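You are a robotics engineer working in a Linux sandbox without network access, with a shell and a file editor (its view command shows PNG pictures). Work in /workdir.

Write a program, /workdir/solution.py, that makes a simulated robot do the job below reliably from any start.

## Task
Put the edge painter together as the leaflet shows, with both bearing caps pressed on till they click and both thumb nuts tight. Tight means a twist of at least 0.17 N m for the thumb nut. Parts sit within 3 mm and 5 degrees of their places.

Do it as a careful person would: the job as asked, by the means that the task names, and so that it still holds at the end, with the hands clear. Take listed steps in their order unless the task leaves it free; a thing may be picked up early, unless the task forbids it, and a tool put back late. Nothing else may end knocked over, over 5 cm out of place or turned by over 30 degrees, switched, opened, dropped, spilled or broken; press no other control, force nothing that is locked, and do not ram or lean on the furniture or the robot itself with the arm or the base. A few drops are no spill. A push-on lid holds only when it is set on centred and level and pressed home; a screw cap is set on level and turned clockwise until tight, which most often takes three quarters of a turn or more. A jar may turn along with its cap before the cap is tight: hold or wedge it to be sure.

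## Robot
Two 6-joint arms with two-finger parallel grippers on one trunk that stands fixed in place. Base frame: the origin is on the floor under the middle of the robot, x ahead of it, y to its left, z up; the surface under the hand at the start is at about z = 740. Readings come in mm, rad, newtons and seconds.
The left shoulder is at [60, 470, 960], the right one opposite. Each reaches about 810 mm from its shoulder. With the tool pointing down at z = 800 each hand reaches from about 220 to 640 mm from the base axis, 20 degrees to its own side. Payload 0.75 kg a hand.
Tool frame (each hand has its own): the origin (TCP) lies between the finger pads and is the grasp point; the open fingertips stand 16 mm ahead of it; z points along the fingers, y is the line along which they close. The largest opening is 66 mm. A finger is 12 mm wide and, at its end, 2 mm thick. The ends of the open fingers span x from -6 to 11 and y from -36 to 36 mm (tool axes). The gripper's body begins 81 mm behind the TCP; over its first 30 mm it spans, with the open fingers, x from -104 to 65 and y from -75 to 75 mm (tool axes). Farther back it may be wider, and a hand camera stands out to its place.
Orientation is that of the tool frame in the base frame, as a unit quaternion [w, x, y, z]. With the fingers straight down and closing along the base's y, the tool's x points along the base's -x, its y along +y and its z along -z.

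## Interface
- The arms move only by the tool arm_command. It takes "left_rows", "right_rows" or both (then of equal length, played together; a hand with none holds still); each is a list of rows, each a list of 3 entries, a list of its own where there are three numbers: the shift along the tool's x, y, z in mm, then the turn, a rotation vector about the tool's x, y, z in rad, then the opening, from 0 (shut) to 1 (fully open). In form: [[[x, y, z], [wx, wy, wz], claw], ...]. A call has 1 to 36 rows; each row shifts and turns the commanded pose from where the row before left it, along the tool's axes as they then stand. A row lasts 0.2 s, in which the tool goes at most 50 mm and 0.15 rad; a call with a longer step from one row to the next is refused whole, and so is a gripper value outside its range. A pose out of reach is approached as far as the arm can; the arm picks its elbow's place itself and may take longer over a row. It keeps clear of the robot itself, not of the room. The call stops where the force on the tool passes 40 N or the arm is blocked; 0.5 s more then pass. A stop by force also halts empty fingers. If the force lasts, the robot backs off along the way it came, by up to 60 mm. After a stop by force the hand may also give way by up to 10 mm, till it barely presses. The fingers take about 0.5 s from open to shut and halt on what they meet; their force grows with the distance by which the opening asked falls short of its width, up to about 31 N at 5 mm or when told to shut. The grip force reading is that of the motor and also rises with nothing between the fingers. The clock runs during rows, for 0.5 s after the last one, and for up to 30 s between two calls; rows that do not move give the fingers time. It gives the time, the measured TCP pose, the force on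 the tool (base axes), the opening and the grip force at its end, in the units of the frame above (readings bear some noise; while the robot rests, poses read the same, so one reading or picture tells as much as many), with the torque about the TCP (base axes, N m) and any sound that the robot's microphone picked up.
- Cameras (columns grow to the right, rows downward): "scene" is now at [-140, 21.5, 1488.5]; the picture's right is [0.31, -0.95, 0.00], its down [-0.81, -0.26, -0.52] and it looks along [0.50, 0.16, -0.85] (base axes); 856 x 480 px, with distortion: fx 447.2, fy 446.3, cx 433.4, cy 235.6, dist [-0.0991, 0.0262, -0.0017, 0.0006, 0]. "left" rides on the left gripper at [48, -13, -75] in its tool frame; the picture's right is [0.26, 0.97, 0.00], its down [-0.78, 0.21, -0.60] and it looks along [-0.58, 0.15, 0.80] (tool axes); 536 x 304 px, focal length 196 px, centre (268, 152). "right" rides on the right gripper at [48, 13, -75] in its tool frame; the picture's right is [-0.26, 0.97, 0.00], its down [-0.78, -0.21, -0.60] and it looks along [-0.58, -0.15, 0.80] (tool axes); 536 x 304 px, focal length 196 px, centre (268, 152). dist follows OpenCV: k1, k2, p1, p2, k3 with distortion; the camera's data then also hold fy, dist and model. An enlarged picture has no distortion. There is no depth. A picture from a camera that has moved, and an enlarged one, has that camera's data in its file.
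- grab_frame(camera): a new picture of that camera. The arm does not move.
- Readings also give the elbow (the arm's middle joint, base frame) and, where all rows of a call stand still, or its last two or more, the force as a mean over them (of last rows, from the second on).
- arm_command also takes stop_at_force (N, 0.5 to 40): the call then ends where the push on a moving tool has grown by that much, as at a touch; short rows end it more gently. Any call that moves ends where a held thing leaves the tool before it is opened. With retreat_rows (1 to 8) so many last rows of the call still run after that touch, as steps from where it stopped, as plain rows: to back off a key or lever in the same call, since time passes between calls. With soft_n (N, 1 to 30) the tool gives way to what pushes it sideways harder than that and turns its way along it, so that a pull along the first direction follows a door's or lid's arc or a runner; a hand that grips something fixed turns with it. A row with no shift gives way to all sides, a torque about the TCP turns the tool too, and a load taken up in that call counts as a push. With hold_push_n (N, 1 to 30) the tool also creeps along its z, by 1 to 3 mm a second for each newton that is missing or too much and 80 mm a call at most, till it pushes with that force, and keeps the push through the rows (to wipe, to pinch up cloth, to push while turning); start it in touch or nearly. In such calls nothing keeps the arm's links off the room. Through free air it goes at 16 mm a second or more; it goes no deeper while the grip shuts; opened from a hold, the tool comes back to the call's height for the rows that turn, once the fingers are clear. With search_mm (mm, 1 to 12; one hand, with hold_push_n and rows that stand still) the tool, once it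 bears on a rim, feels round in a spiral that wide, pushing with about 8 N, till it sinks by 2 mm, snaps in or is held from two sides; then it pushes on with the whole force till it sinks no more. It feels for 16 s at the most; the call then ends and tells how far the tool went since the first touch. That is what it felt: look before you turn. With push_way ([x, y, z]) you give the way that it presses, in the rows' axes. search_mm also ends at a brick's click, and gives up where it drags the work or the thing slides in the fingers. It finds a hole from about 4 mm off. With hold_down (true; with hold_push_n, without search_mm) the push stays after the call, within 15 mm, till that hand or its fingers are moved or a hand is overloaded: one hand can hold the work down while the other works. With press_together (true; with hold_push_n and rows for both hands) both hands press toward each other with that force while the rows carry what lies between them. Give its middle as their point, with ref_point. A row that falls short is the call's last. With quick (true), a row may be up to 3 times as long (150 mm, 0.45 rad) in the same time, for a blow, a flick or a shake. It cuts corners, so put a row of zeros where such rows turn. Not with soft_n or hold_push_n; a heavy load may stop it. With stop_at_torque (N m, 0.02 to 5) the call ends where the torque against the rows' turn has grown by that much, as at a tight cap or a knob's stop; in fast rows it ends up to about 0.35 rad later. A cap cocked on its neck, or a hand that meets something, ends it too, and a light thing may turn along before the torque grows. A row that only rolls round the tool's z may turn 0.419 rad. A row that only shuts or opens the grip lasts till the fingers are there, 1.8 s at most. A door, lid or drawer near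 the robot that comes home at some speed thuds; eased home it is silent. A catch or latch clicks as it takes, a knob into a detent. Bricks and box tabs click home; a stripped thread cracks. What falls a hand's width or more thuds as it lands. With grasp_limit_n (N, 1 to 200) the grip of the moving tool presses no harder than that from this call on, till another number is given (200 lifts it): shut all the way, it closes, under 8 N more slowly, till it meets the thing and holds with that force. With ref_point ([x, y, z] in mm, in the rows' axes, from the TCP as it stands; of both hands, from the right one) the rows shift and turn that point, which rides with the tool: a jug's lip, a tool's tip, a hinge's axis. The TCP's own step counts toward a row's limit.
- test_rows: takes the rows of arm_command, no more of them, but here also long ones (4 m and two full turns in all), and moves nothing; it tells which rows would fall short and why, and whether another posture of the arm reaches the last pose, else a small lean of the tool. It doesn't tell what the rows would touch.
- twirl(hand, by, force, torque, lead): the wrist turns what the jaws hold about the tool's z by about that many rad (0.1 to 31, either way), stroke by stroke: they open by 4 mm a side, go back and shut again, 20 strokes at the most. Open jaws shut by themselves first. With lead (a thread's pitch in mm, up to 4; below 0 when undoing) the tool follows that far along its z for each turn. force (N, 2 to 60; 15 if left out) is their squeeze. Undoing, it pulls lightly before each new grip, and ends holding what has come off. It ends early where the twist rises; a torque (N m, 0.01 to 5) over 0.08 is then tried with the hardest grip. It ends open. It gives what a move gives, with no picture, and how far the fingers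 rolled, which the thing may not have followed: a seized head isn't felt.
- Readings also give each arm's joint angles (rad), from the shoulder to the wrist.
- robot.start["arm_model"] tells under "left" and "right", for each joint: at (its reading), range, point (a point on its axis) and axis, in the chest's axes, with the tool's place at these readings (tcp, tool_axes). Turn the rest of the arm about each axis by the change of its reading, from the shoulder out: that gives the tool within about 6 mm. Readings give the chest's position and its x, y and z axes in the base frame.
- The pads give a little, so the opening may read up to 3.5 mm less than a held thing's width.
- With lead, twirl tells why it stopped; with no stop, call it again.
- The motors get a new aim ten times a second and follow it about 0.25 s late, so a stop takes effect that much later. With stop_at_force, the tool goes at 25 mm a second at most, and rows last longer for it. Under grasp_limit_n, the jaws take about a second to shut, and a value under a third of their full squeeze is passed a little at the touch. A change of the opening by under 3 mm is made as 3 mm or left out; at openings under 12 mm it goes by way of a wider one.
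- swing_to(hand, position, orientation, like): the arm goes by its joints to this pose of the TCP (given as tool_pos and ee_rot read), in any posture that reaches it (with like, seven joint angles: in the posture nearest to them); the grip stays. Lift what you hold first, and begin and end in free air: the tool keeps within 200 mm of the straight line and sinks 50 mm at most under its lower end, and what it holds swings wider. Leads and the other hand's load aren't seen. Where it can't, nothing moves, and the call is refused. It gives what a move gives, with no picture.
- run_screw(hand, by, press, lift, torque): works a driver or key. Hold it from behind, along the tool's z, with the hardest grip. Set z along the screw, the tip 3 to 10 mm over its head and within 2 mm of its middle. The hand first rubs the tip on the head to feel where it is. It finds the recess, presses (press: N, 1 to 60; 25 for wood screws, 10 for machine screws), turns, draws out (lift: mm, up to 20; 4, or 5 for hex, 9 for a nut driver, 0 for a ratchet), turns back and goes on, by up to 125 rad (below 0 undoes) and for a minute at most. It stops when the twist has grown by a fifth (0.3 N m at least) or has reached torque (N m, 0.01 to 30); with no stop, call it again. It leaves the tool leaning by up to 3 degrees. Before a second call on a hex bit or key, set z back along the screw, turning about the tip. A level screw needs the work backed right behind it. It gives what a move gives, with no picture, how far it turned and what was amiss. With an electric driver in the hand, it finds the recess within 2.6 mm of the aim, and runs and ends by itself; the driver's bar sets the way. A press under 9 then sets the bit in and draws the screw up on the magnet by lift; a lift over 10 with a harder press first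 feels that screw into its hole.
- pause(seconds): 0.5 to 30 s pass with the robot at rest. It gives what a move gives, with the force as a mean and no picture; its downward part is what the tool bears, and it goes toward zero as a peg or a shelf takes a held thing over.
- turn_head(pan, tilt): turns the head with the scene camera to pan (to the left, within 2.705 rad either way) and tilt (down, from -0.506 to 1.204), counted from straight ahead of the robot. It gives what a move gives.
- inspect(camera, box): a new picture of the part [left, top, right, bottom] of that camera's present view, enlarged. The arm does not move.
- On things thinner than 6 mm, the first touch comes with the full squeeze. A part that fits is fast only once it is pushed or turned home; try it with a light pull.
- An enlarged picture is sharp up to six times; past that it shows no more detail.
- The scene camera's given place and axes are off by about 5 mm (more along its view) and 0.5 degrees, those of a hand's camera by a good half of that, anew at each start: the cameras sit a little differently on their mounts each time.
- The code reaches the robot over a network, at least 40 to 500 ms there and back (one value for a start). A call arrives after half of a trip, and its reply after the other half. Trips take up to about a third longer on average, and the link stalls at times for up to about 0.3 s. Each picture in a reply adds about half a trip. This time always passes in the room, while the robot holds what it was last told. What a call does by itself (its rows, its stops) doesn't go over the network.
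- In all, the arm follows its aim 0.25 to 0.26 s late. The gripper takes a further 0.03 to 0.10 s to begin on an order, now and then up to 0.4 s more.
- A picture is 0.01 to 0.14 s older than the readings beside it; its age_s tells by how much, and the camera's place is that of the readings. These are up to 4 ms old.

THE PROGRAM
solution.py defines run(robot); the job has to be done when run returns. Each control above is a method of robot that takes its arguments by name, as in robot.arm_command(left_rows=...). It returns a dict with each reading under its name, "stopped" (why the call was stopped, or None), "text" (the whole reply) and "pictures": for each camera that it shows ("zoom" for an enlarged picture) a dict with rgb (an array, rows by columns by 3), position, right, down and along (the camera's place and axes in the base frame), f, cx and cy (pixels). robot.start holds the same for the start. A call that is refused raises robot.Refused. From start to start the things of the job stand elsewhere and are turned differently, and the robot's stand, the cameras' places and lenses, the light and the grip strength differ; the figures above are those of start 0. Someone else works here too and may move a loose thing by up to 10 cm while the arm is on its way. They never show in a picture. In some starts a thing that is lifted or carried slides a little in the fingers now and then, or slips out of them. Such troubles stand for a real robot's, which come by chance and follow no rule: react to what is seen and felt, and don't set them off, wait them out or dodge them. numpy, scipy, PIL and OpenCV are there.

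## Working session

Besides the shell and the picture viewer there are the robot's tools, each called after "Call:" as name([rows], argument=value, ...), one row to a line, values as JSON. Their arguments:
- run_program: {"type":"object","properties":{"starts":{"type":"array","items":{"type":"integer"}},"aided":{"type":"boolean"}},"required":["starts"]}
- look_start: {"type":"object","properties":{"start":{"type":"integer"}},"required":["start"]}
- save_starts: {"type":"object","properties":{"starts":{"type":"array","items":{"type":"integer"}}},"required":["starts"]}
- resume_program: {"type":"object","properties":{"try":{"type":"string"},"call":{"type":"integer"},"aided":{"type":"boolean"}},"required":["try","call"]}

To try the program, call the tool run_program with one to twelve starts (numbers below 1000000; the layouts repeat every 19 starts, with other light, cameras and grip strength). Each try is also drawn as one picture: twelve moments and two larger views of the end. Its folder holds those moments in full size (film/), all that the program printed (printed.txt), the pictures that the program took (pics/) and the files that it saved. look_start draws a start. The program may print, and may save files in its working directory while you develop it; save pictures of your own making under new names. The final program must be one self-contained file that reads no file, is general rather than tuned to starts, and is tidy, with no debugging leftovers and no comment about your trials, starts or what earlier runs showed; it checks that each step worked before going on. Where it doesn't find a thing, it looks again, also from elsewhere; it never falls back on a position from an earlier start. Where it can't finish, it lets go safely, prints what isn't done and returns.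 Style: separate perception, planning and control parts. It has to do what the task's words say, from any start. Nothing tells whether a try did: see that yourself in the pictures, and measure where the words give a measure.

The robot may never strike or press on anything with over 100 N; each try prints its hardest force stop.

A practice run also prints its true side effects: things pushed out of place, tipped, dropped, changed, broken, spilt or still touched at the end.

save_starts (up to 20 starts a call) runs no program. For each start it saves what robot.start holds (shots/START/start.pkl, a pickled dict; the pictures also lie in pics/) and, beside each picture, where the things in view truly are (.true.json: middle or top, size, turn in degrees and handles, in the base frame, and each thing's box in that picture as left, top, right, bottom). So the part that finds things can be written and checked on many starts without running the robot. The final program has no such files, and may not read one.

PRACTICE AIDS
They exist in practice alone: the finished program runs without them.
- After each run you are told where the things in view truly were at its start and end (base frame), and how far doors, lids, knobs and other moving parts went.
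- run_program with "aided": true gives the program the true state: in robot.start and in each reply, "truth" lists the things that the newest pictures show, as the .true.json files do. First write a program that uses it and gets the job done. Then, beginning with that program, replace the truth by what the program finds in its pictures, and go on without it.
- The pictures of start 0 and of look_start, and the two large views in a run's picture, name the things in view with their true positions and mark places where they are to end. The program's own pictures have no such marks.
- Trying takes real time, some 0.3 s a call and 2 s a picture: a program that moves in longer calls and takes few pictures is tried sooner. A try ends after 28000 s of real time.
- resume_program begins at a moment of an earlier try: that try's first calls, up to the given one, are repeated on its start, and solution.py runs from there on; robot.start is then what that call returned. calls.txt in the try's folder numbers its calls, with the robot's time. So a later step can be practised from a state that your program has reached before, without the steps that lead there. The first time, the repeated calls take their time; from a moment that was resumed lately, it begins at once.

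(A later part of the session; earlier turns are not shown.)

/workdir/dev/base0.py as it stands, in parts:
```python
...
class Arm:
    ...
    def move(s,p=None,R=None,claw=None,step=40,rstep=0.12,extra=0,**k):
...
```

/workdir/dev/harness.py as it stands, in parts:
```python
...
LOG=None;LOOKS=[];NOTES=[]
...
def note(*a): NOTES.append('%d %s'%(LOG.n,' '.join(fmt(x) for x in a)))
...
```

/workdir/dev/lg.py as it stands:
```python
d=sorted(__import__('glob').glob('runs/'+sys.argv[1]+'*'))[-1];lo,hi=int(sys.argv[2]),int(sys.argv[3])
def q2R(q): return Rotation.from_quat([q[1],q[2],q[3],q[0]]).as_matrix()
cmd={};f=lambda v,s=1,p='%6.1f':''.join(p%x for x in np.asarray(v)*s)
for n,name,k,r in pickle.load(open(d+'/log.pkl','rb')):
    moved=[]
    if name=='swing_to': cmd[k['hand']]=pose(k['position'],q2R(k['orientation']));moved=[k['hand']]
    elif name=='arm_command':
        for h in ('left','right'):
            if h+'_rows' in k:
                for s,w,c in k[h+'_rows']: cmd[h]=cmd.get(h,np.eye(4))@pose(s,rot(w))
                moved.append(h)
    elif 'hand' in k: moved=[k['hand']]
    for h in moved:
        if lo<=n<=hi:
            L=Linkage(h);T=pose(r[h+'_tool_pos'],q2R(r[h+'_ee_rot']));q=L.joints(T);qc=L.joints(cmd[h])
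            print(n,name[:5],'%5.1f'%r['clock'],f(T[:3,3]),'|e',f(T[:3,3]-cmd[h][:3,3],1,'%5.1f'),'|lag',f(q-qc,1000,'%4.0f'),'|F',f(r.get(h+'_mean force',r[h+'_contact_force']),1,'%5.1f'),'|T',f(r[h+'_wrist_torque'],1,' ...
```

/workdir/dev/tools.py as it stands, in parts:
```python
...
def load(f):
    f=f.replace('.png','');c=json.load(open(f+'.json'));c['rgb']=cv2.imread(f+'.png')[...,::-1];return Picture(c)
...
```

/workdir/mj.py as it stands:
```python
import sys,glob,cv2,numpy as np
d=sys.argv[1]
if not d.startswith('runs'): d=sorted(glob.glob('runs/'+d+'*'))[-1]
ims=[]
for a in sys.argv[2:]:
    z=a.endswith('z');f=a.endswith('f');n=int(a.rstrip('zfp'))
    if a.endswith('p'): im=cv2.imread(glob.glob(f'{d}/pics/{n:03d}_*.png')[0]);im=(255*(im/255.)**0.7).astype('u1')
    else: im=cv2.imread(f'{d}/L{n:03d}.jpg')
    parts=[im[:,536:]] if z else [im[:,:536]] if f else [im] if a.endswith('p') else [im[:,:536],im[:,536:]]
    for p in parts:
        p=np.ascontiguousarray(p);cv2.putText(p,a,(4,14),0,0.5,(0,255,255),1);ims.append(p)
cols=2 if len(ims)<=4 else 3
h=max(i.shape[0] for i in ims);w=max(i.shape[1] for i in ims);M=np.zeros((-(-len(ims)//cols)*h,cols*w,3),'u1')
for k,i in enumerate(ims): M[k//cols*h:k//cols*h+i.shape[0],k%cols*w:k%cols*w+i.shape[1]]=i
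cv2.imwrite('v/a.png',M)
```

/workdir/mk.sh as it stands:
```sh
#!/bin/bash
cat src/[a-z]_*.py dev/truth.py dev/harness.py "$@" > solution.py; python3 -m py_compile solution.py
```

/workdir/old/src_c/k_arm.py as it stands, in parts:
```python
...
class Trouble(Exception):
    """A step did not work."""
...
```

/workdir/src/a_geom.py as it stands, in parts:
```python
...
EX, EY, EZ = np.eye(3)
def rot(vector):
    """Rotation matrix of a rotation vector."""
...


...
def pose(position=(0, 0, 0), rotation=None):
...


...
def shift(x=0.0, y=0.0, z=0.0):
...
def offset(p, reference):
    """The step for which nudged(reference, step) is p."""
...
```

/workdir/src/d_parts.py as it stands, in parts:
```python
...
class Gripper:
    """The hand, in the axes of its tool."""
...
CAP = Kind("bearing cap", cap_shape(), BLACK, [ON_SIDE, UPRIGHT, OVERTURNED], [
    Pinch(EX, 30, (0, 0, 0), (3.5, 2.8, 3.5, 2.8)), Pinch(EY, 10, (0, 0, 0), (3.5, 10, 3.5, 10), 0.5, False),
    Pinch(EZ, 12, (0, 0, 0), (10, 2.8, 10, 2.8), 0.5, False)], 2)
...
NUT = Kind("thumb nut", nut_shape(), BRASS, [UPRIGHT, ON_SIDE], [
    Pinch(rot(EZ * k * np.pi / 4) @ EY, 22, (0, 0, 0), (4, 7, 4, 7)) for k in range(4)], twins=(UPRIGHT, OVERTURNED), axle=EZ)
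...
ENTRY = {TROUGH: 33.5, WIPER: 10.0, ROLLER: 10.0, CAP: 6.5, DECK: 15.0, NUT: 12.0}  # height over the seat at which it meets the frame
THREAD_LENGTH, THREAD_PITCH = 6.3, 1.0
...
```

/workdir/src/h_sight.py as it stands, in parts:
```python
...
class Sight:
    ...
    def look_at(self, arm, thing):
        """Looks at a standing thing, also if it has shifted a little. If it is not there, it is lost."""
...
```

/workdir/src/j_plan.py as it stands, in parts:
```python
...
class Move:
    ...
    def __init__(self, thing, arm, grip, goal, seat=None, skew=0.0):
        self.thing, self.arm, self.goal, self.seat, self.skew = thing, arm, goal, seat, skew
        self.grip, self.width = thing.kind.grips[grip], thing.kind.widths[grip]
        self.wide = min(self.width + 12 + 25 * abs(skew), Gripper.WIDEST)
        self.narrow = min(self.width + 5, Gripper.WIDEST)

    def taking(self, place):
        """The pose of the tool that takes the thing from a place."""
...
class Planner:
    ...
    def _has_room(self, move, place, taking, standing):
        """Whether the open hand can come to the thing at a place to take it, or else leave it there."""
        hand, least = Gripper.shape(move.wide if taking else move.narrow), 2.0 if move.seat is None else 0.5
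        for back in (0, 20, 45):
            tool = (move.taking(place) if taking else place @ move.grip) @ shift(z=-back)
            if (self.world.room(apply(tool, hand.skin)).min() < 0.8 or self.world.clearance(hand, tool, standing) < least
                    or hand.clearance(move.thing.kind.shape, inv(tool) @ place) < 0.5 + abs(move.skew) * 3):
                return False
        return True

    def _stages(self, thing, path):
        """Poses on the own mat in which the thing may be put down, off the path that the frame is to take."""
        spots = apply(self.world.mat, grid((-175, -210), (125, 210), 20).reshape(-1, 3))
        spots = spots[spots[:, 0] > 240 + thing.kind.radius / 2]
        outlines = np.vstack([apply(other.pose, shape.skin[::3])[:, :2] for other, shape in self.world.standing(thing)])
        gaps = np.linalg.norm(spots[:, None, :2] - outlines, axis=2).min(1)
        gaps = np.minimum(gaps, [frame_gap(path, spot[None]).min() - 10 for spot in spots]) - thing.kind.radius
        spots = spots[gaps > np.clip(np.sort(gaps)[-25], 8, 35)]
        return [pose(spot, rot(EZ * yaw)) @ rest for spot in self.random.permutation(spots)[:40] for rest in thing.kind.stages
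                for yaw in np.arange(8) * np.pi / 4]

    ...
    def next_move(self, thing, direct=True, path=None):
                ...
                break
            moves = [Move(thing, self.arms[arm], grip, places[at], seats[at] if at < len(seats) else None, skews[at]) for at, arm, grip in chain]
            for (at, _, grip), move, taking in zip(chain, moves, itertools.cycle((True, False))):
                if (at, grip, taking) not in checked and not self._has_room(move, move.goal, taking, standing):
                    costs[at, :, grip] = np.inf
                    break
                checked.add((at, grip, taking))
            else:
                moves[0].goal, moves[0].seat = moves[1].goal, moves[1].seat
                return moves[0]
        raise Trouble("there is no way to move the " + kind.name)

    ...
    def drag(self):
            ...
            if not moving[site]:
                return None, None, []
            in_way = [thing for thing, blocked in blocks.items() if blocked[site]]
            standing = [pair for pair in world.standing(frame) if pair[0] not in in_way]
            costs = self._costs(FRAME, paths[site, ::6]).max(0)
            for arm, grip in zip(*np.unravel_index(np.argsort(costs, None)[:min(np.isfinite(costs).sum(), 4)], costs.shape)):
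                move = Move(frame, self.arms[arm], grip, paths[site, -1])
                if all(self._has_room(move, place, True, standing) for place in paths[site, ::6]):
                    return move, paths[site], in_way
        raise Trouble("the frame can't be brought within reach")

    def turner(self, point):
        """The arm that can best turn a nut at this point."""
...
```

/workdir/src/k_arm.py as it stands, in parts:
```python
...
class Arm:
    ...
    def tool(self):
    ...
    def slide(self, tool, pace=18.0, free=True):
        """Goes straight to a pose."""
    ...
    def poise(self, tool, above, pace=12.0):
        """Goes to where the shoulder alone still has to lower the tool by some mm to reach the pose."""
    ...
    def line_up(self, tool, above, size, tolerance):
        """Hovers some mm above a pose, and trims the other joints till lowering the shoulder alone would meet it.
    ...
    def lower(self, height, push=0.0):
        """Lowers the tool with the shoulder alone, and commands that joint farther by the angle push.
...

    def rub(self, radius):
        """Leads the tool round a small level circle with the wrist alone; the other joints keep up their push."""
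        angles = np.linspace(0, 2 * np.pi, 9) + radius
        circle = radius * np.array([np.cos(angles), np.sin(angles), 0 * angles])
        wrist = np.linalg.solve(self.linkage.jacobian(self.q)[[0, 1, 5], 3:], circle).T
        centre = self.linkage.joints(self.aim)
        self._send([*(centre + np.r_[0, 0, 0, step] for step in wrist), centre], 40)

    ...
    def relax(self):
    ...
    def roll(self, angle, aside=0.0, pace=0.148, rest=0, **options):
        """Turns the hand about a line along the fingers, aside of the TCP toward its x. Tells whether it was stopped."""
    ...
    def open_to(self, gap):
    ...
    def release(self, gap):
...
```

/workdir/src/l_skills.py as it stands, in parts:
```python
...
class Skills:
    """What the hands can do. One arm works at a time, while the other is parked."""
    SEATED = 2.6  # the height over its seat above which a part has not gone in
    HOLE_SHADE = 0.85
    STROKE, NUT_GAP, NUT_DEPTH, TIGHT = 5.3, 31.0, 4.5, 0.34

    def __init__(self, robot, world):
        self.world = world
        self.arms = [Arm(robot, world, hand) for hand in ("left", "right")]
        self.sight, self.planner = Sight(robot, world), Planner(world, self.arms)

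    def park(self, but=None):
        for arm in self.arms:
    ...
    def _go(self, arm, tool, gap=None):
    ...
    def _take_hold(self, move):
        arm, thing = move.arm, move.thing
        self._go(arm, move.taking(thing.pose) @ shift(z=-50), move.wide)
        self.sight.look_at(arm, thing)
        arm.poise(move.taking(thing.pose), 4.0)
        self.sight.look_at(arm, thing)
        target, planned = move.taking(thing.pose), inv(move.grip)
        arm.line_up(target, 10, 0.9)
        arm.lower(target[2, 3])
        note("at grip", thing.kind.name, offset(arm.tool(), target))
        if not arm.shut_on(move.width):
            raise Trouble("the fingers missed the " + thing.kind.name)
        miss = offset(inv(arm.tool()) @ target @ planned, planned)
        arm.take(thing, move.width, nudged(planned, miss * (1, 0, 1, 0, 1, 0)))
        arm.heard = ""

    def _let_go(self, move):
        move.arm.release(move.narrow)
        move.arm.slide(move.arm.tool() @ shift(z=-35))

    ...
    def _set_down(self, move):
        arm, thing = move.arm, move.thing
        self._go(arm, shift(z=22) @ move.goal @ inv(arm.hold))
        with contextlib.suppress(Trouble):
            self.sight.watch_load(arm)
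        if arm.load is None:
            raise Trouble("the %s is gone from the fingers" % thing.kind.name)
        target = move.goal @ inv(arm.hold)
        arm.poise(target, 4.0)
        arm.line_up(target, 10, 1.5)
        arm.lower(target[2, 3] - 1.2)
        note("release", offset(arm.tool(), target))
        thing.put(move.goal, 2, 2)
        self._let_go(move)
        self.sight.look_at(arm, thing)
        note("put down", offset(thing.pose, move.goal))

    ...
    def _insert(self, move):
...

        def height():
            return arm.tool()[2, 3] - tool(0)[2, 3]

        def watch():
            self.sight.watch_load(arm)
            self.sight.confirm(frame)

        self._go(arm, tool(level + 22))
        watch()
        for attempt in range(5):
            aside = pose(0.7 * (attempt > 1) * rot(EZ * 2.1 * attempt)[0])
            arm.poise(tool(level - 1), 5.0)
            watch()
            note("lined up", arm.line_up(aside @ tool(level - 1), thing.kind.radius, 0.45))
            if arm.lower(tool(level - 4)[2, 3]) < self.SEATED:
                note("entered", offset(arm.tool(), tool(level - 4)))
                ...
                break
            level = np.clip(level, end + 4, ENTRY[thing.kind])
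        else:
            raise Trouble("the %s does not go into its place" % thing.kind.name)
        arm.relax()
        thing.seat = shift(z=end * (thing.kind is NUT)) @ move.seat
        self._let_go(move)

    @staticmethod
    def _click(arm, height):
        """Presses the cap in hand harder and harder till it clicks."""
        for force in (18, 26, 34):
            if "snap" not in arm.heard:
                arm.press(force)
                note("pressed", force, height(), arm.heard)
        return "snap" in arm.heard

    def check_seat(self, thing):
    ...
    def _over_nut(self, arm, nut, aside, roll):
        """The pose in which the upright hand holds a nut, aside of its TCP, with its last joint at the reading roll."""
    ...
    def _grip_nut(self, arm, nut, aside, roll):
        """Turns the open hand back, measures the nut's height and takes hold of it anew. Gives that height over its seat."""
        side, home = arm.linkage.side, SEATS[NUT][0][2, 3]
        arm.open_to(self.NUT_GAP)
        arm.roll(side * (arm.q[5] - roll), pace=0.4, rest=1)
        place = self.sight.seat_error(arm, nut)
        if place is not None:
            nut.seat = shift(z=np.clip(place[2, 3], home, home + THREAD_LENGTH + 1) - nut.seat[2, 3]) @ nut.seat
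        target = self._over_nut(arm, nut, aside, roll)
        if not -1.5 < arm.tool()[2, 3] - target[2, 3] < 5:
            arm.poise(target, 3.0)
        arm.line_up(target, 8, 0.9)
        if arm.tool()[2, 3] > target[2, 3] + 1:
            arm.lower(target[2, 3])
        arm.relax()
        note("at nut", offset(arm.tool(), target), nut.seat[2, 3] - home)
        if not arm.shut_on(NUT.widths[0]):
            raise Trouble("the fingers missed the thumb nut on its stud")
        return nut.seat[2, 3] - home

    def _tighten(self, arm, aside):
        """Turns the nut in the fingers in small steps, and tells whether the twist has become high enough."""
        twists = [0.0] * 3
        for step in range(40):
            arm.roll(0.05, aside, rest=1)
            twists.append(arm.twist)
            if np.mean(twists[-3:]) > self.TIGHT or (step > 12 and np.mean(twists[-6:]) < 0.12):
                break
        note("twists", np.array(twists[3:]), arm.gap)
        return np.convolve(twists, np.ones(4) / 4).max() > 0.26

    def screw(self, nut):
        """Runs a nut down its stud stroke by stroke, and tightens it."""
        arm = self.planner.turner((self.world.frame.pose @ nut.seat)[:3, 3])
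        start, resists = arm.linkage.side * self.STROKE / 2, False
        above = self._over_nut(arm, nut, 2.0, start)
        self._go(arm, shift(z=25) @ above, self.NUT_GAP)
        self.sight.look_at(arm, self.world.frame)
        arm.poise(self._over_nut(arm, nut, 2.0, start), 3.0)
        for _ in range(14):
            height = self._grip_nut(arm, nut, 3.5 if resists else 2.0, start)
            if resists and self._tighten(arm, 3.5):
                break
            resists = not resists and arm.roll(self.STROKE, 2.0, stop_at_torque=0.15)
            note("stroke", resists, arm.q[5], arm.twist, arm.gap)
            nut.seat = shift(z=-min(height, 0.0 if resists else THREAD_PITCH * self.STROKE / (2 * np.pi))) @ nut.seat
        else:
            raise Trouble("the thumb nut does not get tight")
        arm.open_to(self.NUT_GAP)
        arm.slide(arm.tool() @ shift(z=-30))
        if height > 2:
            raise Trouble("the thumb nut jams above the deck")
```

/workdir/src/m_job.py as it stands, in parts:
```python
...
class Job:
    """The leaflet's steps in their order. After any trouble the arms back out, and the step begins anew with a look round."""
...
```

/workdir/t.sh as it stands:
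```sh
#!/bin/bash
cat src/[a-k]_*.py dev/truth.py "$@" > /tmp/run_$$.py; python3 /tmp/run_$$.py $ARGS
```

```bash
cd /workdir && python3 - <<'E'
def sub(path,old,new):
    s=open(path).read();assert s.count(old)==1,(path,old,s.count(old));open(path,'w').write(s.replace(old,new))
A='src/k_arm.py';S='src/l_skills.py';P='src/j_plan.py'
sub(A,'''    def rub(self''','''    def settle(self, tool, tolerance):
        """Comes down to a pose from just above it, and again if that ends too far off."""
        for attempt in range(3):
            if attempt:
                self.poise(tool, 5.0)
            self.line_up(tool, 5.0, 10, tolerance)
            self.lower(tool[2, 3])
            note("settled", offset(self.tool(), tool))
            if np.abs(offset(self.tool(), tool)[:3]).max() < 1.3 + tolerance:
                break

    def rub(self''')
sub(S,'''        arm.poise(move.taking(thing.pose), 4.0)
''','''        arm.poise(move.taking(thing.pose), 6.0)
''')
sub(S,'''        arm.line_up(target, 10, 0.9)
        arm.lower(target[2, 3])
        note("at grip", thing.kind.name, offset(arm.tool(), target))
''','''        arm.settle(target, 1.0)
''')
sub(S,'''        arm.poise(target, 4.0)
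        arm.line_up(target, 10, 1.5)
        arm.lower(target[2, 3] - 1.2)
''','''        arm.poise(target, 6.0)
        arm.line_up(target, 6.0, 10, 1.5)
        arm.lower(target[2, 3], 0.7 * arm.LIGHT_PUSH)
''')
s=open(S).read()
a=s.index("        self._go(arm, tool(level + 22))");b=s.index("    @staticmethod\n    def _click")
s=s[:a]+'''        def sinks(touch, depth):
            """Bears lightly on the thing at the height touch, and feels round till it has sunk below depth."""
            arm.lower(tool(touch)[2, 3], arm.LIGHT_PUSH)
            note("lowered", thing.kind.name, offset(arm.tool(), tool(touch)))
            for radius in (2.0, 3.3, 4.6):
                if height() > depth:
                    arm.rub(radius)
                    note("rubbed", offset(arm.tool(), tool(touch)))
            return height() <= depth

        self._go(arm, tool(level + 24))
        watch()
        for attempt in range(4):
            arm.poise(tool(level), 7.0)
            watch()
            arm.line_up(pose(0.7 * (attempt > 1) * rot(EZ * 2.1 * attempt)[0]) @ tool(level), 7.0, thing.kind.radius, 0.55)
            if sinks(level, level - 2.2):
                if height() > end + 5:
                    arm.slide(tool(end + 2), 5.0, False)
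                if sinks(end, end + self.SEATED) and (thing.kind is not CAP or self._click(arm, height)):
                    break
            level = np.clip(height(), end + 4, ENTRY[thing.kind])
        else:
            raise Trouble("the %s does not go into its place" % thing.kind.name)
        arm.relax()
        thing.seat = shift(z=end * (thing.kind is NUT)) @ move.seat
        self._let_go(move)

'''+s[b:]
a=s.index("        if not -1.5 < arm.tool()");b=s.index("        note(\"at nut\"")
s=s[:a]+'''        arm.line_up(target, 0.0, 12, 0.9)
        arm.relax()
'''+s[b:]
a=s.index("    def _tighten(")
s=s[:a]+'''    def screw(self, nut):
        """Runs a nut down its stud stroke by stroke, till it has twice resisted with the twist that counts as tight."""
        arm = self.planner.turner((self.world.frame.pose @ nut.seat)[:3, 3])
        start, stops = arm.linkage.side * self.STROKE / 2, 0
        self._go(arm, shift(z=25) @ self._over_nut(arm, nut, 2.0, start), self.NUT_GAP)
        self.sight.look_at(arm, self.world.frame)
        arm.poise(self._over_nut(arm, nut, 2.0, start), 1.5)
        for _ in range(14):
            aside = 3.5 if stops else 2.0
            height = self._grip_nut(arm, nut, aside, start)
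            stopped = arm.roll(1.5 if stops else self.STROKE, aside, stop_at_torque=self.TIGHT)
            note("stroke", stopped, arm.q[5], arm.twist, arm.gap)
            stops += stopped
            if stops == 3:
                break
            nut.seat = shift(z=-min(height, 0.0 if stops else THREAD_PITCH * self.STROKE / (2 * np.pi))) @ nut.seat
        else:
            raise Trouble("the thumb nut does not get tight")
        arm.open_to(self.NUT_GAP)
        arm.slide(arm.tool() @ shift(z=-30))
        if height > 2.4:
            raise Trouble("the thumb nut jams above the deck")
'''
s=s.replace("5.3, 31.0, 4.5, 0.34","5.3, 31.0, 4.5, 0.19")
open(S,'w').write(s)
sub(P,'''        self.narrow = min(self.width + 5, Gripper.WIDEST)
''','''        self.parting = min(self.width + 5, Gripper.WIDEST)
''')
sub(P,"move.wide if taking else move.narrow","move.wide if taking else move.parting")
sub(P,'''                moves[0].goal, moves[0].seat = moves[1].goal, moves[1].seat
                return moves[0]
''','''                moves[0].goal, moves[0].seat = moves[1].goal, moves[1].seat
                return self._widened(moves[0], standing)
''')
sub(P,'''    def _stages(''','''    def _widened(self, move, standing):
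        """The move, with fingers that part as far at its goal as there is room for."""
        for extra in (14, 11, 8, 5):
            move.parting = min(move.width + extra, Gripper.WIDEST)
            if self._has_room(move, move.goal, False, standing):
                break
        return move

    def _stages(''')
sub(P,"return move, paths[site], in_way","return self._widened(move, standing), paths[site], in_way")
sub(S,"move.arm.release(move.narrow)","move.arm.release(move.parting)")
E
grep -n "narrow" src/* dev/harness.py; cat >> dev/harness.py <<'E'
import io,base64
def _kinds(): return {k:v for k,v in globals().items() if isinstance(v,Kind)}
class _P(pickle.Pickler):
    def persistent_id(s,o):
        if isinstance(o,Log): return 'robot'
        if isinstance(o,(Picture,itertools.cycle)): return 'none'
        if isinstance(o,Kind): return next((k for k,v in _kinds().items() if v is o),None)
        if isinstance(o,type) and o.__name__ in globals() and globals()[o.__name__] is o: return o.__name__
class _U(pickle.Unpickler):
    def persistent_load(s,i): return LOG if i=='robot' else None if i=='none' else globals()[i]
def save_state(job):
    sight=job.sight;keep=sight.pictures,sight.camera,sight.bodies;sight.pictures=sight.camera=sight.bodies=None
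    try:
        with open('state_%d.pkl'%LOG.n,'wb') as f: _P(f).dump(job)
    except Exception as e: note('no state',e)
    sight.pictures,sight.camera,sight.bodies=keep
STATE=None;JOB=None
def hook_job():
    install,init,screw,insert=Job._install,Job.__init__,Skills.screw,Skills._insert
    def install2(s,thing):
        if thing.done: return
        save_state(s);note('STATE',thing.kind.name);install(s,thing)
    def init2(s,robot):
        global JOB
        JOB=s
        if STATE is None: return init(s,robot)
        s.__dict__.update(_U(io.BytesIO(base64.b64decode(STATE[1]))).load().__dict__);s.head_poses=itertools.cycle(s.HEAD_POSES);LOG.n=STATE[0]
    def screw2(s,nut): save_state(JOB);note('STATE screw');screw(s,nut)
    def insert2(s,m): save_state(JOB);note('STATE insert');insert(s,m)
    Job._install,Job.__init__,Skills.screw,Skills._insert=install2,init2,screw2,insert2
    prepare=Job._prepare
    Job._prepare=lambda s,f: None if STATE else prepare(s,f)
hook_job()
E
cat > rs.sh <<'E'
#!/bin/bash
# rs.sh RUN CALL [extra files]: build a solution that resumes from a saved state
d=$(ls -d runs/$1* | tail -1); n=$2; shift; shift
echo "STATE=($n,'$(base64 -w0 $d/state_$n.pkl)')" > /tmp/state.py; ./mk.sh /tmp/state.py "$@"
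E
chmod +x rs.sh; ./mk.sh; ARGS="9" ./t.sh dev/t14.py 2>&1 | tail -15 | cut -c1-200
```

```text
9 aside  nut l22 0>0 q1.15>1.77 | drag l57 30>30 q0.77>1.15 [-105.   75.  -48.] | nut r [552, 501]
     ugh l56 37>37 q0.76>1.90, l56 0>0 q1.97>1.22! | per r29 45>45 q1.08>0.83, l17 0>0 q1.96>1.22! | ler l24 7>0 q1.01>1.24! | cap r30 37>52 q1.88>1.43, l30 14>15 q0.98>1.41! | cap r30 52>37 q1.09>1.8
```

```bash
cd /workdir && python3 - <<'E'
def sub(path,old,new):
    s=open(path).read();assert s.count(old)==1,(path,old,s.count(old));open(path,'w').write(s.replace(old,new))
S='src/l_skills.py'
sub(S,'''        arm.line_up(target, 0.0, 12, 0.9)
''','''        arm.line_up(target, 0.0, 12, 0.9)
        if abs(arm.tool()[2, 3] - target[2, 3]) > 2.2:
            arm.poise(target, 5.0)
            arm.settle(target, 0.9)
''')
E
./mk.sh
```

```text
(no output)
```

Call:
run_program(starts=[9], aided=true)

```text
start 9: the program ran to its end; ended at 998 s after 733 calls; force stops 0; side effects: none; picture: runs/022_start9/film.png
truly, at the start (base frame, mm): edge painter frame middle [530.0, 20.0, 772.0], turned -90.0 degrees; paint trough middle [611.0, 77.0, 751.0], turned -88.0 degrees; paint roller middle [560.0, 167.0, 764.0], turned -61.0 degrees; paint wiper middle [630.0, -89.0, 751.0], turned 17.0 degrees; guide deck middle [490.0, -169.0, 748.0], turned 96.0 degrees; bearing cap middle [343.0, -108.0, 745.0], turned 18.0 degrees; bearing cap middle [335.0, -200.0, 745.0], turned 106.0 degrees; thumb nut middle [354.0, -1.0, 747.0], turned 53.0 degrees; thumb nut middle [427.0, 73.0, 747.0], turned -30.0 degrees; knurled handle nut middle [365.0, 360.0, 748.0], turned -90.0 degrees; knurled handle nut middle [420.0, 360.0, 748.0], turned -90.0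 degrees; case lid middle [490.0, -400.0, 767.0], turned 0.0 degrees; roller cradle middle [560.0, 167.0, 754.0], turned -61.0 degrees; oval turn lock middle [495.0, 345.0, 749.0], turned -90.0 degrees; rivet cap middle [365.0, 421.0, 745.0], turned -90.0 degrees; rivet cap middle [420.0, 421.0, 745.0], turned -90.0 degrees
truly, at the end (base frame, mm): edge painter frame middle [398.0, 98.0, 772.0], turned -66.0 degrees; paint trough middle [398.0, 98.0, 763.0], turned -65.0 degrees; paint roller middle [398.0, 98.0, 779.0], turned 114.0 degrees; paint wiper middle [409.0, 74.0, 775.0], turned 115.0 degrees; guide deck middle [398.0, 98.0, 798.0], turned -66.0 degrees; bearing cap middle [377.0, 89.0, 792.0], turned 113.0 degrees; bearing cap middle [420.0, 107.0, 793.0], turned 114.0 degrees; thumb nut middle [449.0, 53.0, 800.0], turned 116.0 degrees; thumb nut middle [348.0, 144.0, 800.0], turned 15.0 degrees; rivet cap middle [365.0, 473.0, 745.0], turned -90.0 degrees; rivet cap middle [365.0, 421.0, 745.0], turned -90.0 degrees; rivet cap middle [365.0, 525.0, 745.0], turned -90.0 degrees; rivet cap middle [420.0, 473.0, 745.0], turned -90.0 degrees; rivet cap middle [420.0, 421.0, 745.0], turned -90.0 degrees; rivet cap middle [420.0, 525.0, 745.0], turned -90.0 degrees; knurled handle nut middle [365.0, 360.0, 748.0], turned -90.0 degrees
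The edge painter is put together.
calls 733 clock 998 real 444
```

```bash
cd /workdir && grep -vE " look |guess|found|mount| hold |STATE" runs/022*/notes.txt | cut -c1-120 | sed 's/EXTRA arm_command/X/; s/the commanded pose is now.*//' 
```

```text
5 mat [485.54  25.69] 0.66
59 MOVE thumb nut left w22 lean 0>0 skew 0 [417.  79.] -> [509. 236.] 
67 lined up 0 0.96 5.47
69 settled [-0.5 -0.8 0.8 | -0.2 0.2 0.3]
78 lined up 0 0.60 5.84
80 release [0.0 -0.5 -0.1 | -0.1 -0.1 0.3]
85 put down [-0.7 -0.4 -0.0 | 0.1 0.0 -0.5]
85 MOVE frame left w57 lean 30>30 skew 0 [521.  26.] -> [386. 101.] 
92 lined up 1 0.42 8.32
94 settled [0.4 0.6 -0.4 | 0.0 -0.1 -0.1]
101 dragged [8.4 -1.5 -0.5 | 0.0 -0.3 0.7]
105 MOVE trough left w56 lean 37>37 skew 0 [601.  84.] -> [394. 100.] seat
112 lined up 1 0.82 7.89
114 settled [-1.2 0.2 -0.0 | -0.2 0.6 0.6]
129 lined up 4 0.40 6.91
131 lowered trough [-0.6 1.2 -6.5 | 0.5 0.7 0.0]
134 lowered trough [0.1 -0.5 0.1 | 0.2 -0.1 -0.2]
139 seated trough [-0.2 -0.1 0.1 | -0.4 -0.2 -0.3] 0.82 410
143 MOVE wiper right w29 lean 30>30 skew 0 [622. -83.] -> [ 552. -144.] 
151 lined up 1 1.01 4.61
153 settled [1.2 1.8 2.2 | 0.4 -0.2 0.3]
163 lined up 0 0.86 5.67
165 release [-0.7 0.4 -0.1 | -0.1 -0.0 0.2]
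170 put down [-0.3 -0.4 -0.1 | 0.2 -0.0 0.2]
170 MOVE wiper right w17 lean 22>22 skew 0 [ 551. -144.] -> [405.  76.] seat
178 lined up 1 0.89 5.53
180 settled [0.3 1.0 -0.7 | -0.0 0.3 -0.1]
193 lined up 2 0.11 5.33
195 lowered wiper [0.8 1.0 2.3 | 0.3 -0.2 0.1]
196 rubbed [1.1 0.5 -4.4 | 0.2 -0.1 -0.2]
200 lowered wiper [2.5 2.1 3.6 | 0.8 -0.4 -0.4]
201 rubbed [3.0 1.9 3.2 | 0.4 -0.4 -0.4]
202 rubbed [2.6 2.3 2.8 | 0.6 -0.2 -0.4]
203 rubbed [3.1 1.9 2.6 | 0.6 -0.4 -0.5]
211 lined up 4 0.74 6.91
213 lowered wiper [2.2 2.1 5.8 | 1.3 -1.5 -0.0]
214 rubbed [2.4 1.3 -1.5 | 1.0 -1.4 -0.2]
215 rubbed [1.9 1.2 -2.5 | 1.0 -1.0 0.1]
217 lowered wiper [2.7 1.7 0.5 | 1.0 -1.3 0.1]
223 seated wiper [-0.2 -0.8 -0.5 | 0.7 0.3 0.9] 0.86 168
228 MOVE roller left w24 lean 7>0 skew 0 [550. 173.] -> [394. 100.] seat
236 lined up 2 0.59 3.83
238 settled [0.8 -0.3 1.7 | -0.3 -0.4 -0.0]
254 lined up 4 0.76 4.65
256 lowered roller [-0.2 0.4 -2.7 | 1.0 0.0 -0.1]
260 lowered roller [0.0 0.8 1.0 | 0.3 0.0 -0.2]
265 seated roller [0.5 0.1 0.9 | 0.2 5.5 -0.3] 0.79 262
272 rest bearing cap 0.82 [ 0.  1. -0.]
272 holes [ 5.82  6.98 18.45 18.18] 0.59 0.38
272 MOVE bearing cap right w30 lean 37>52 skew 0 [ 334. -103.] -> [311. -65.] 
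281 lined up 1 0.93 7.40
283 settled [-0.1 1.1 -0.3 | 0.5 -0.1 0.5]
291 lined up 0 0.66 5.92
293 release [-0.3 -0.5 -0.5 | 0.0 -0.2 0.2]
298 put down [-1.9 -0.7 -0.2 | -0.0 -0.0 -0.9]
298 MOVE bearing cap left w30 lean 7>7 skew 0 [309. -66.] -> [373.  90.] seat
308 lined up 2 0.61 7.12
310 settled [0.8 -0.4 1.2 | -0.1 -0.4 0.0]
323 lined up 2 0.60 5.46
325 lowered bearing cap [-0.2 0.6 -4.1 | 0.3 -0.3 -0.1]
327 lowered bearing cap [-0.3 0.3 -0.6 | 0.4 -0.2 -0.2]
328 X None {'heard': 'snap'}
328 pressed 18 -0.81 snap
333 seated bearing cap [0.0 -0.1 0.4 | -0.2 0.3 -0.4] 0.83 276
340 rest bearing cap 0.80 [ 0.  1. -0.]
340 holes [15.48 15.03 15.25 15.18] 0.65 1.02
343 holes [10.77 12.46 19.06 18.76] 0.59 0.66
343 MOVE bearing cap right w30 lean 52>37 skew 0 [ 327. -196.] -> [311. -65.] 
351 lined up 0 0.92 6.12
353 settled [0.4 0.6 -1.0 | -0.3 0.2 0.2]
362 lined up 0 0.80 6.69
364 release [-0.1 0.4 -2.6 | -0.1 0.1 0.1]
369 put down [0.6 -0.3 -0.1 | 0.1 0.1 -0.0]
369 MOVE bearing cap left w30 lean 7>7 skew 0 [312. -66.] -> [416. 110.] seat
377 lined up 0 0.65 4.96
379 settled [-0.7 -0.3 0.1 | 0.2 0.1 0.2]
394 lined up 4 0.59 7.02
396 lowered bearing cap [-0.2 0.6 -4.4 | 0.5 -0.3 -0.2]
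398 lowered bearing cap [-0.2 0.2 -1.2 | 0.5 -0.2 -0.2]
399 X None {'heard': 'snap'}
399 pressed 18 -0.74 snap
404 seated bearing cap [-0.0 0.0 0.1 | -0.3 -0.1 -0.5] 0.84 276
408 MOVE deck right w34 lean 0>0 skew 0 [ 482. -164.] -> [ 312. -125.] 
414 lined up 0 0.30 5.05
416 settled [0.2 -1.2 -0.5 | -0.2 0.3 -0.2]
425 lined up 0 0.28 5.65
427 release [0.7 0.7 -0.1 | 0.3 0.3 0.1]
432 put down [0.6 -0.4 0.0 | 0.0 0.0 -0.0]
432 MOVE deck left w34 lean 22>22 skew 0 [ 312. -126.] -> [394. 100.] seat
441 lined up 1 0.98 5.81
443 settled [0.2 1.2 -1.3 | 0.1 0.4 0.1]
455 lined up 1 0.54 6.65
457 lowered deck [-0.3 0.2 -2.6 | 0.0 -0.1 0.1]
460 lowered deck [0.5 -0.8 1.5 | 0.0 -0.0 0.1]
462 X None {'heard': 'pop'}
465 seated deck [-0.1 0.2 -0.2 | 0.2 -0.1 -0.1] 0.85 543
469 MOVE thumb nut left w22 lean 0>0 skew 0 [508. 236.] -> [342. 144.] seat
475 lined up 0 0.31 6.35
477 settled [0.6 -0.7 0.3 | 0.0 0.2 0.4]
488 lined up 0 0.08 8.90
490 lowered thumb nut [-0.2 0.1 -2.8 | 0.1 0.2 0.1]
492 lowered thumb nut [0.5 0.2 0.1 | 0.1 0.3 -0.0]
497 seated thumb nut [-0.1 0.1 0.8 | -0.2 -1.1 -1.1] 0.78 292
505 seated thumb nut [-0.2 -0.1 0.4 | 1.1 -1.9 -0.9] 0.80 296
505 lined up 0 0.38 -0.16
506 at nut [0.5 0.2 -0.0 | -0.3 -0.3 0.4] 6.71
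508 stroke False -2.64 -0.02 20.90
512 seated thumb nut [-0.0 -0.2 0.1 | -0.0 -2.3 -0.7] 0.81 294
514 lined up 2 0.19 0.17
515 at nut [0.2 -0.2 0.3 | -0.1 0.5 0.2] 5.95
517 stroke False -2.65 0.08 20.90
521 seated thumb nut [-0.0 -0.2 0.1 | -0.4 -2.3 -0.1] 0.80 296
523 lined up 2 0.37 0.98
524 at nut [0.9 -0.3 1.1 | 0.2 0.4 -0.2] 5.20
526 stroke False -2.65 0.06 20.90
530 seated thumb nut [-0.0 -0.2 0.0 | -0.3 -2.2 0.2] 0.80 296
532 lined up 2 0.62 1.33
533 at nut [-0.3 -1.1 1.4 | 0.5 0.7 -0.9] 4.39
535 stroke False -2.66 0.02 20.90
539 seated thumb nut [-0.1 -0.1 0.2 | 0.3 -2.1 -0.4] 0.81 296
541 lined up 2 0.52 1.70
542 at nut [-0.2 -1.2 1.8 | 0.5 1.1 -1.3] 3.71
544 stroke False -2.67 0.03 20.50
548 seated thumb nut [-0.0 -0.1 -0.1 | -1.3 -1.8 -0.3] 0.80 298
550 lined up 2 0.60 2.03
551 at nut [-0.0 -1.2 2.1 | 1.0 0.8 -1.1] 2.78
553 stroke False -2.66 0.03 20.50
557 seated thumb nut [-0.0 -0.1 -0.0 | -1.1 -1.9 0.0] 0.80 298
559 lined up 2 0.51 -0.71
560 at nut [-0.5 -0.8 -0.4 | 0.5 0.5 -1.1] 1.89
562 stroke False -2.67 0.01 20.50
566 seated thumb nut [-0.1 -0.1 0.1 | -0.4 -2.3 0.7] 0.80 296
569 lined up 3 1.01 0.40
570 at nut [-0.4 -0.7 0.3 | 0.7 1.0 -1.2] 1.15
573 stroke True 1.35 -0.10 20.50
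577 seated thumb nut [-0.1 -0.1 -0.0 | 1.3 -2.0 -0.8] 0.79 302
579 lined up 2 0.85 -0.40
580 at nut [-0.7 -1.1 -0.3 | -0.2 0.3 0.1] 1.13
583 stroke True 2.40 -0.08 20.50
587 seated thumb nut [-0.2 -0.1 0.1 | 1.2 -1.7 -1.6] 0.78 296
588 lined up 1 0.83 -0.05
589 at nut [0.8 -0.5 -0.1 | -0.2 0.2 0.6] 1.23
592 stroke True 2.40 -0.11 20.50
598 MOVE thumb nut left w22 lean 7>7 skew 0 [345.   4.] -> [442.  58.] seat
605 lined up 1 0.26 6.98
607 settled [0.4 -1.1 0.8 | -0.7 -0.1 0.6]
619 lined up 0 0.26 6.86
621 lowered thumb nut [0.8 0.5 -1.0 | 0.1 0.1 0.4]
622 rubbed [1.2 1.0 -5.6 | 0.4 0.2 0.7]
624 lowered thumb nut [1.4 0.8 -0.1 | 0.4 0.2 0.8]
629 seated thumb nut [-0.1 -0.1 0.5 | 0.3 0.5 -0.0] 0.79 242
638 seated thumb nut [-0.3 -0.2 0.5 | -0.3 -1.5 1.1] 0.81 296
638 lined up 0 0.69 1.13
639 at nut [-0.5 0.1 0.4 | -0.1 0.1 0.1] 6.77
641 stroke False -2.64 0.01 20.50
645 seated thumb nut [-0.2 -0.2 0.1 | -0.2 -1.3 1.5] 0.79 296
647 lined up 2 0.78 0.17
648 at nut [-0.7 0.3 -1.2 | 0.1 0.1 -0.0] 6.00
650 stroke False -2.64 0.03 20.50
654 seated thumb nut [-0.1 -0.2 0.0 | -0.5 -1.2 1.8] 0.80 296
656 lined up 2 0.85 -2.37
658 lined up 1 0.49 6.04
660 settled [0.4 0.5 -0.4 | -0.2 -0.0 -0.1]
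661 at nut [-0.2 0.6 -0.3 | -0.2 0.2 -0.1] 5.17
663 stroke False -2.65 0.05 20.50
667 seated thumb nut [-0.2 -0.2 0.0 | -0.9 -1.1 1.9] 0.79 298
668 lined up 1 0.39 -1.13
669 at nut [-0.4 0.1 -1.6 | -0.2 0.2 -0.6] 4.36
671 stroke False -2.65 0.01 20.50
675 seated thumb nut [-0.1 -0.2 0.0 | -0.8 -1.2 2.0] 0.81 296
676 lined up 1 0.40 0.67
677 at nut [0.1 -0.2 0.2 | -0.0 0.3 -0.6] 3.55
679 stroke False -2.66 -0.01 20.50
683 seated thumb nut [-0.2 -0.2 0.0 | -0.7 -0.8 0.9] 0.81 296
684 lined up 1 0.64 1.38
685 at nut [0.3 -0.1 1.5 | 0.1 0.5 -1.1] 2.74
687 stroke False -2.67 0.07 20.50
691 seated thumb nut [-0.1 -0.2 -0.0 | -0.7 -0.5 -0.1] 0.80 298
692 lined up 1 0.39 2.43
694 lined up 0 0.72 4.48
696 settled [0.3 -0.1 -1.7 | 0.0 0.2 -1.5]
697 at nut [0.2 -0.2 -1.8 | 0.0 0.2 -2.2] 1.87
699 stroke False -2.69 0.01 20.50
703 seated thumb nut [-0.2 -0.2 0.0 | -1.0 -0.7 0.9] 0.79 299
705 lined up 2 0.44 1.55
706 at nut [0.4 -0.0 1.7 | 0.3 0.6 -1.4] 1.04
709 stroke True 1.52 0.03 20.50
713 seated thumb nut [-0.2 -0.2 -0.1 | 0.5 -1.2 -0.5] 0.79 296
714 lined up 1 0.88 -0.54
715 at nut [-0.5 0.3 -0.6 | -0.2 0.4 0.4] 0.93
718 stroke True 2.56 -0.02 20.50
722 seated thumb nut [-0.1 -0.2 -0.2 | -0.3 -1.0 -0.8] 0.81 294
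723 lined up 1 0.77 -0.35
724 at nut [0.3 0.6 -1.6 | -0.6 0.5 0.4] 0.76
727 stroke True 2.53 -0.05 20.50
```

View /workdir/runs/022_start9/film.png

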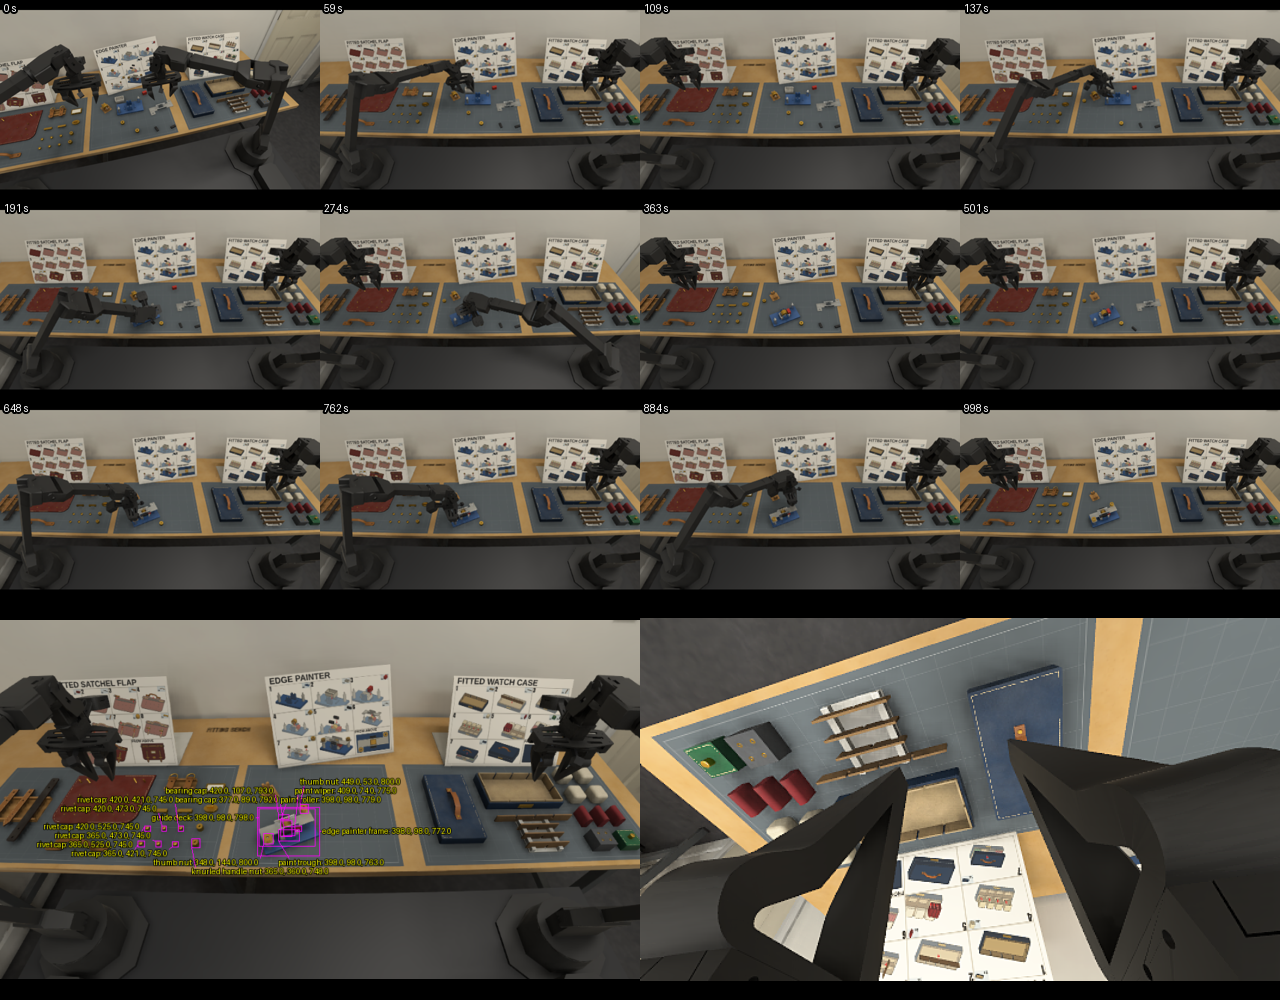

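```bash
cd /workdir && ARGS="022 452 464" ./t.sh dev/lg.py; grep -E "^(44[0-9]|45[0-9]|46[0-9]) " runs/022*/notes.txt | cut -c1-150; python3 - <<'E'
import pickle
for n,name,k,r in pickle.load(open('/workdir/runs/022_start9/log.pkl','rb')):
    if n in (403,453,464,496): print(n,[(t['name'][:9],t['centre'],t['yaw'],t.get('tilt')) for t in r.get('truth',[]) if 'bearing' in t['name'] or 'deck' in t['name']])
    if n==462: print(r['text'][:600],k)
E
python3 mj.py 022 454 465
```

```text
452 arm_c 597.9  399.8 104.3 835.4 |e  -2.3  1.3 -4.0 |lag    1   6   3  -1   4   2 |F   0.8 -0.5  0.5 |T   0.06  0.06 -0.02 |g 33.4 
455 arm_c 599.1  400.3 104.7 835.1 |e  -4.0  3.4-11.6 |lag    0  19   6  -1   5   6 |F   0.3  0.0 -1.3 |T   0.01  0.08 -0.04 |g 33.4 
456 arm_c 599.9  399.9 104.9 834.7 |e  -3.0  2.7 -7.0 |lag   -1  11   4   0   7  -5 |F  -1.1  0.2 -1.3 |T  -0.02 -0.03  0.03 |g 33.4 
457 arm_c 601.3  399.4 106.0 825.8 |e  -0.9  1.4 -1.6 |lag   -0   0   5  -1  -2  -1 |F   1.7 -2.4  1.0 |T  -0.07 -0.05 -0.05 |g 33.4 
458 arm_c 602.4  399.7 105.4 815.6 |e  -2.4  1.5 -4.3 |lag    2   6   2  -9   4   8 |F  -0.6  0.3  0.0 |T   0.05  0.07 -0.03 |g 33.4 
459 arm_c 603.2  399.8 105.5 815.5 |e  -2.8  2.9 -6.7 |lag    0   9   7  -3   1   6 |F  -2.8  1.3  0.2 |T  -0.05 -0.02 -0.01 |g 33.4 
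460 arm_c 604.5  400.1 105.1 815.1 |e  -0.5  0.6  2.7 |lag    0  -9   5  -3   1   7 |F  -2.1  2.9  8.4 |T  -0.04  0.18 -0.05 |g 33.4 
461 arm_c 605.3  400.1 105.1 815.3 |e  -4.2  4.1-13.4 |lag    0  23   4  -6   6   8 |F  -2.0  1.9  0.8 |T  -0.07 -0.02  0.01 |g 33.4 
462 arm_c 606.5  396.4 101.4 815.6 |e  -7.9  0.4-13.1 |lag    9  23   5   7   4  -0 |F  -4.4 -0.4  2.5 |T   0.09  0.07  0.02 |g 46.4 
463 arm_c 608.0  392.5 113.2 848.2 |e  -3.3  1.7-19.5 |lag    2  41  -2   1   0  -2 |F   2.1 -2.6 -2.1 |T  -0.04 -0.09  0.03 |g 47.5 
440 look left [0.0 0.3 0.3 | -0.1 0.1 0.1] sup 0.84 n 735 de83 nu81 0.5s
441 lined up 1 0.98 5.81
443 settled [0.2 1.2 -1.3 | 0.1 0.4 0.1]
446 look left [-0.2 0.0 -0.2 | -0.0 0.0 -0.0] sup 0.85 n 146 nu85 0.5s
446 hold deck [0.5 0.0 -0.3 | 0.3 0.1 0.2] 0.84 434
448 STATE insert
451 look left [0.0 0.1 0.1 | 0.0 -0.0 -0.0] sup 0.81 n 1585 fr76 cr81 nu84 0.7s
451 hold deck [-0.0 -0.0 -0.1 | 0.1 0.1 -0.0] 0.84 435
454 look left [-0.2 -0.1 0.1 | -0.0 -0.1 0.0] sup 0.80 n 1610 fr76 cr78 nu85 0.6s
454 hold deck [0.1 0.0 -0.0 | 0.1 0.0 -0.0] 0.84 434
455 lined up 1 0.54 6.65
457 lowered deck [-0.3 0.2 -2.6 | 0.0 -0.1 0.1]
460 lowered deck [0.5 -0.8 1.5 | 0.0 -0.0 0.1]
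462 EXTRA arm_command None {'heard': 'pop'}
465 look left [0.2 0.2 0.1 | -0.1 0.2 0.0] sup 0.80 n 2495 fr77 cr81 nu85 0.7s
465 seated deck [-0.1 0.2 -0.2 | 0.2 -0.1 -0.1] 0.85 543
465 STATE thumb nut
469 MOVE thumb nut left w22 lean 0>0 skew 0 [508. 236.] -> [342. 144.] seat
403 [('guide dec', [490.0, -169.0, 748.0], 96.0, 0), ('bearing c', [382.0, 84.0, 792.0], 114.0, 0), ('bearing c', [425.0, 104.0, 792.0], 114.0, 0)]
453 [('guide dec', [404.0, 93.0, 820.0], -65.0, 1), ('bearing c', [382.0, 84.0, 792.0], 114.0, 0), ('bearing c', [425.0, 104.0, 792.0], 114.0, 0)]
clock: 606.5
left_tool_pos: [396.4, 101.4, 815.6]
left_ee_rot: [0.115, 0.827, -0.526, 0.159]
left_contact_force: [-4.4, -1.2, 1.5]
left_mean force: [-4.37, -0.39, 2.48]
left_wrist_torque: [0.09, 0.07, 0.02]
left_finger_gap: 46.4
left_finger_force: 0.1
left_joint angles: [0.766, 0.51, 0.0, 1.761, 0.323, 0.531, 2.524]
left_elbow: [203.2, 333.0, 1193.0]
right_tool_pos: [335.2, -472.2, 1051.3]
right_ee_rot: [-0.003, 0.003, 1.0, 0.028]
right_contact_force: [0.7, 0.2, 0.3]
right_mean force: [0.38, -0.2, 0.04]
right_wrist_torque: [0.03, 0.01, 0.01]
right_finger_gap: 47.5
right_finger_force: 0.1
right {'left_rows': [[[0.0, 0.0, 0.0], [0.0, 0.0, 0.0], 0.7272727272727273], [[0.0, 0.0, 0.0], [0.0, 0.0, 0.0], 0.7272727272727273]]}
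464 [('guide dec', [404.0, 94.0, 798.0], -65.0, 0), ('bearing c', [382.0, 84.0, 792.0], 114.0, 0), ('bearing c', [425.0, 104.0, 793.0], 116.0, 0)]
496 [('guide dec', [403.0, 94.0, 798.0], -65.0, 0), ('bearing c', [382.0, 85.0, 792.0], 114.0, 0), ('bearing c', [425.0, 104.0, 793.0], 115.0, 0)]
```

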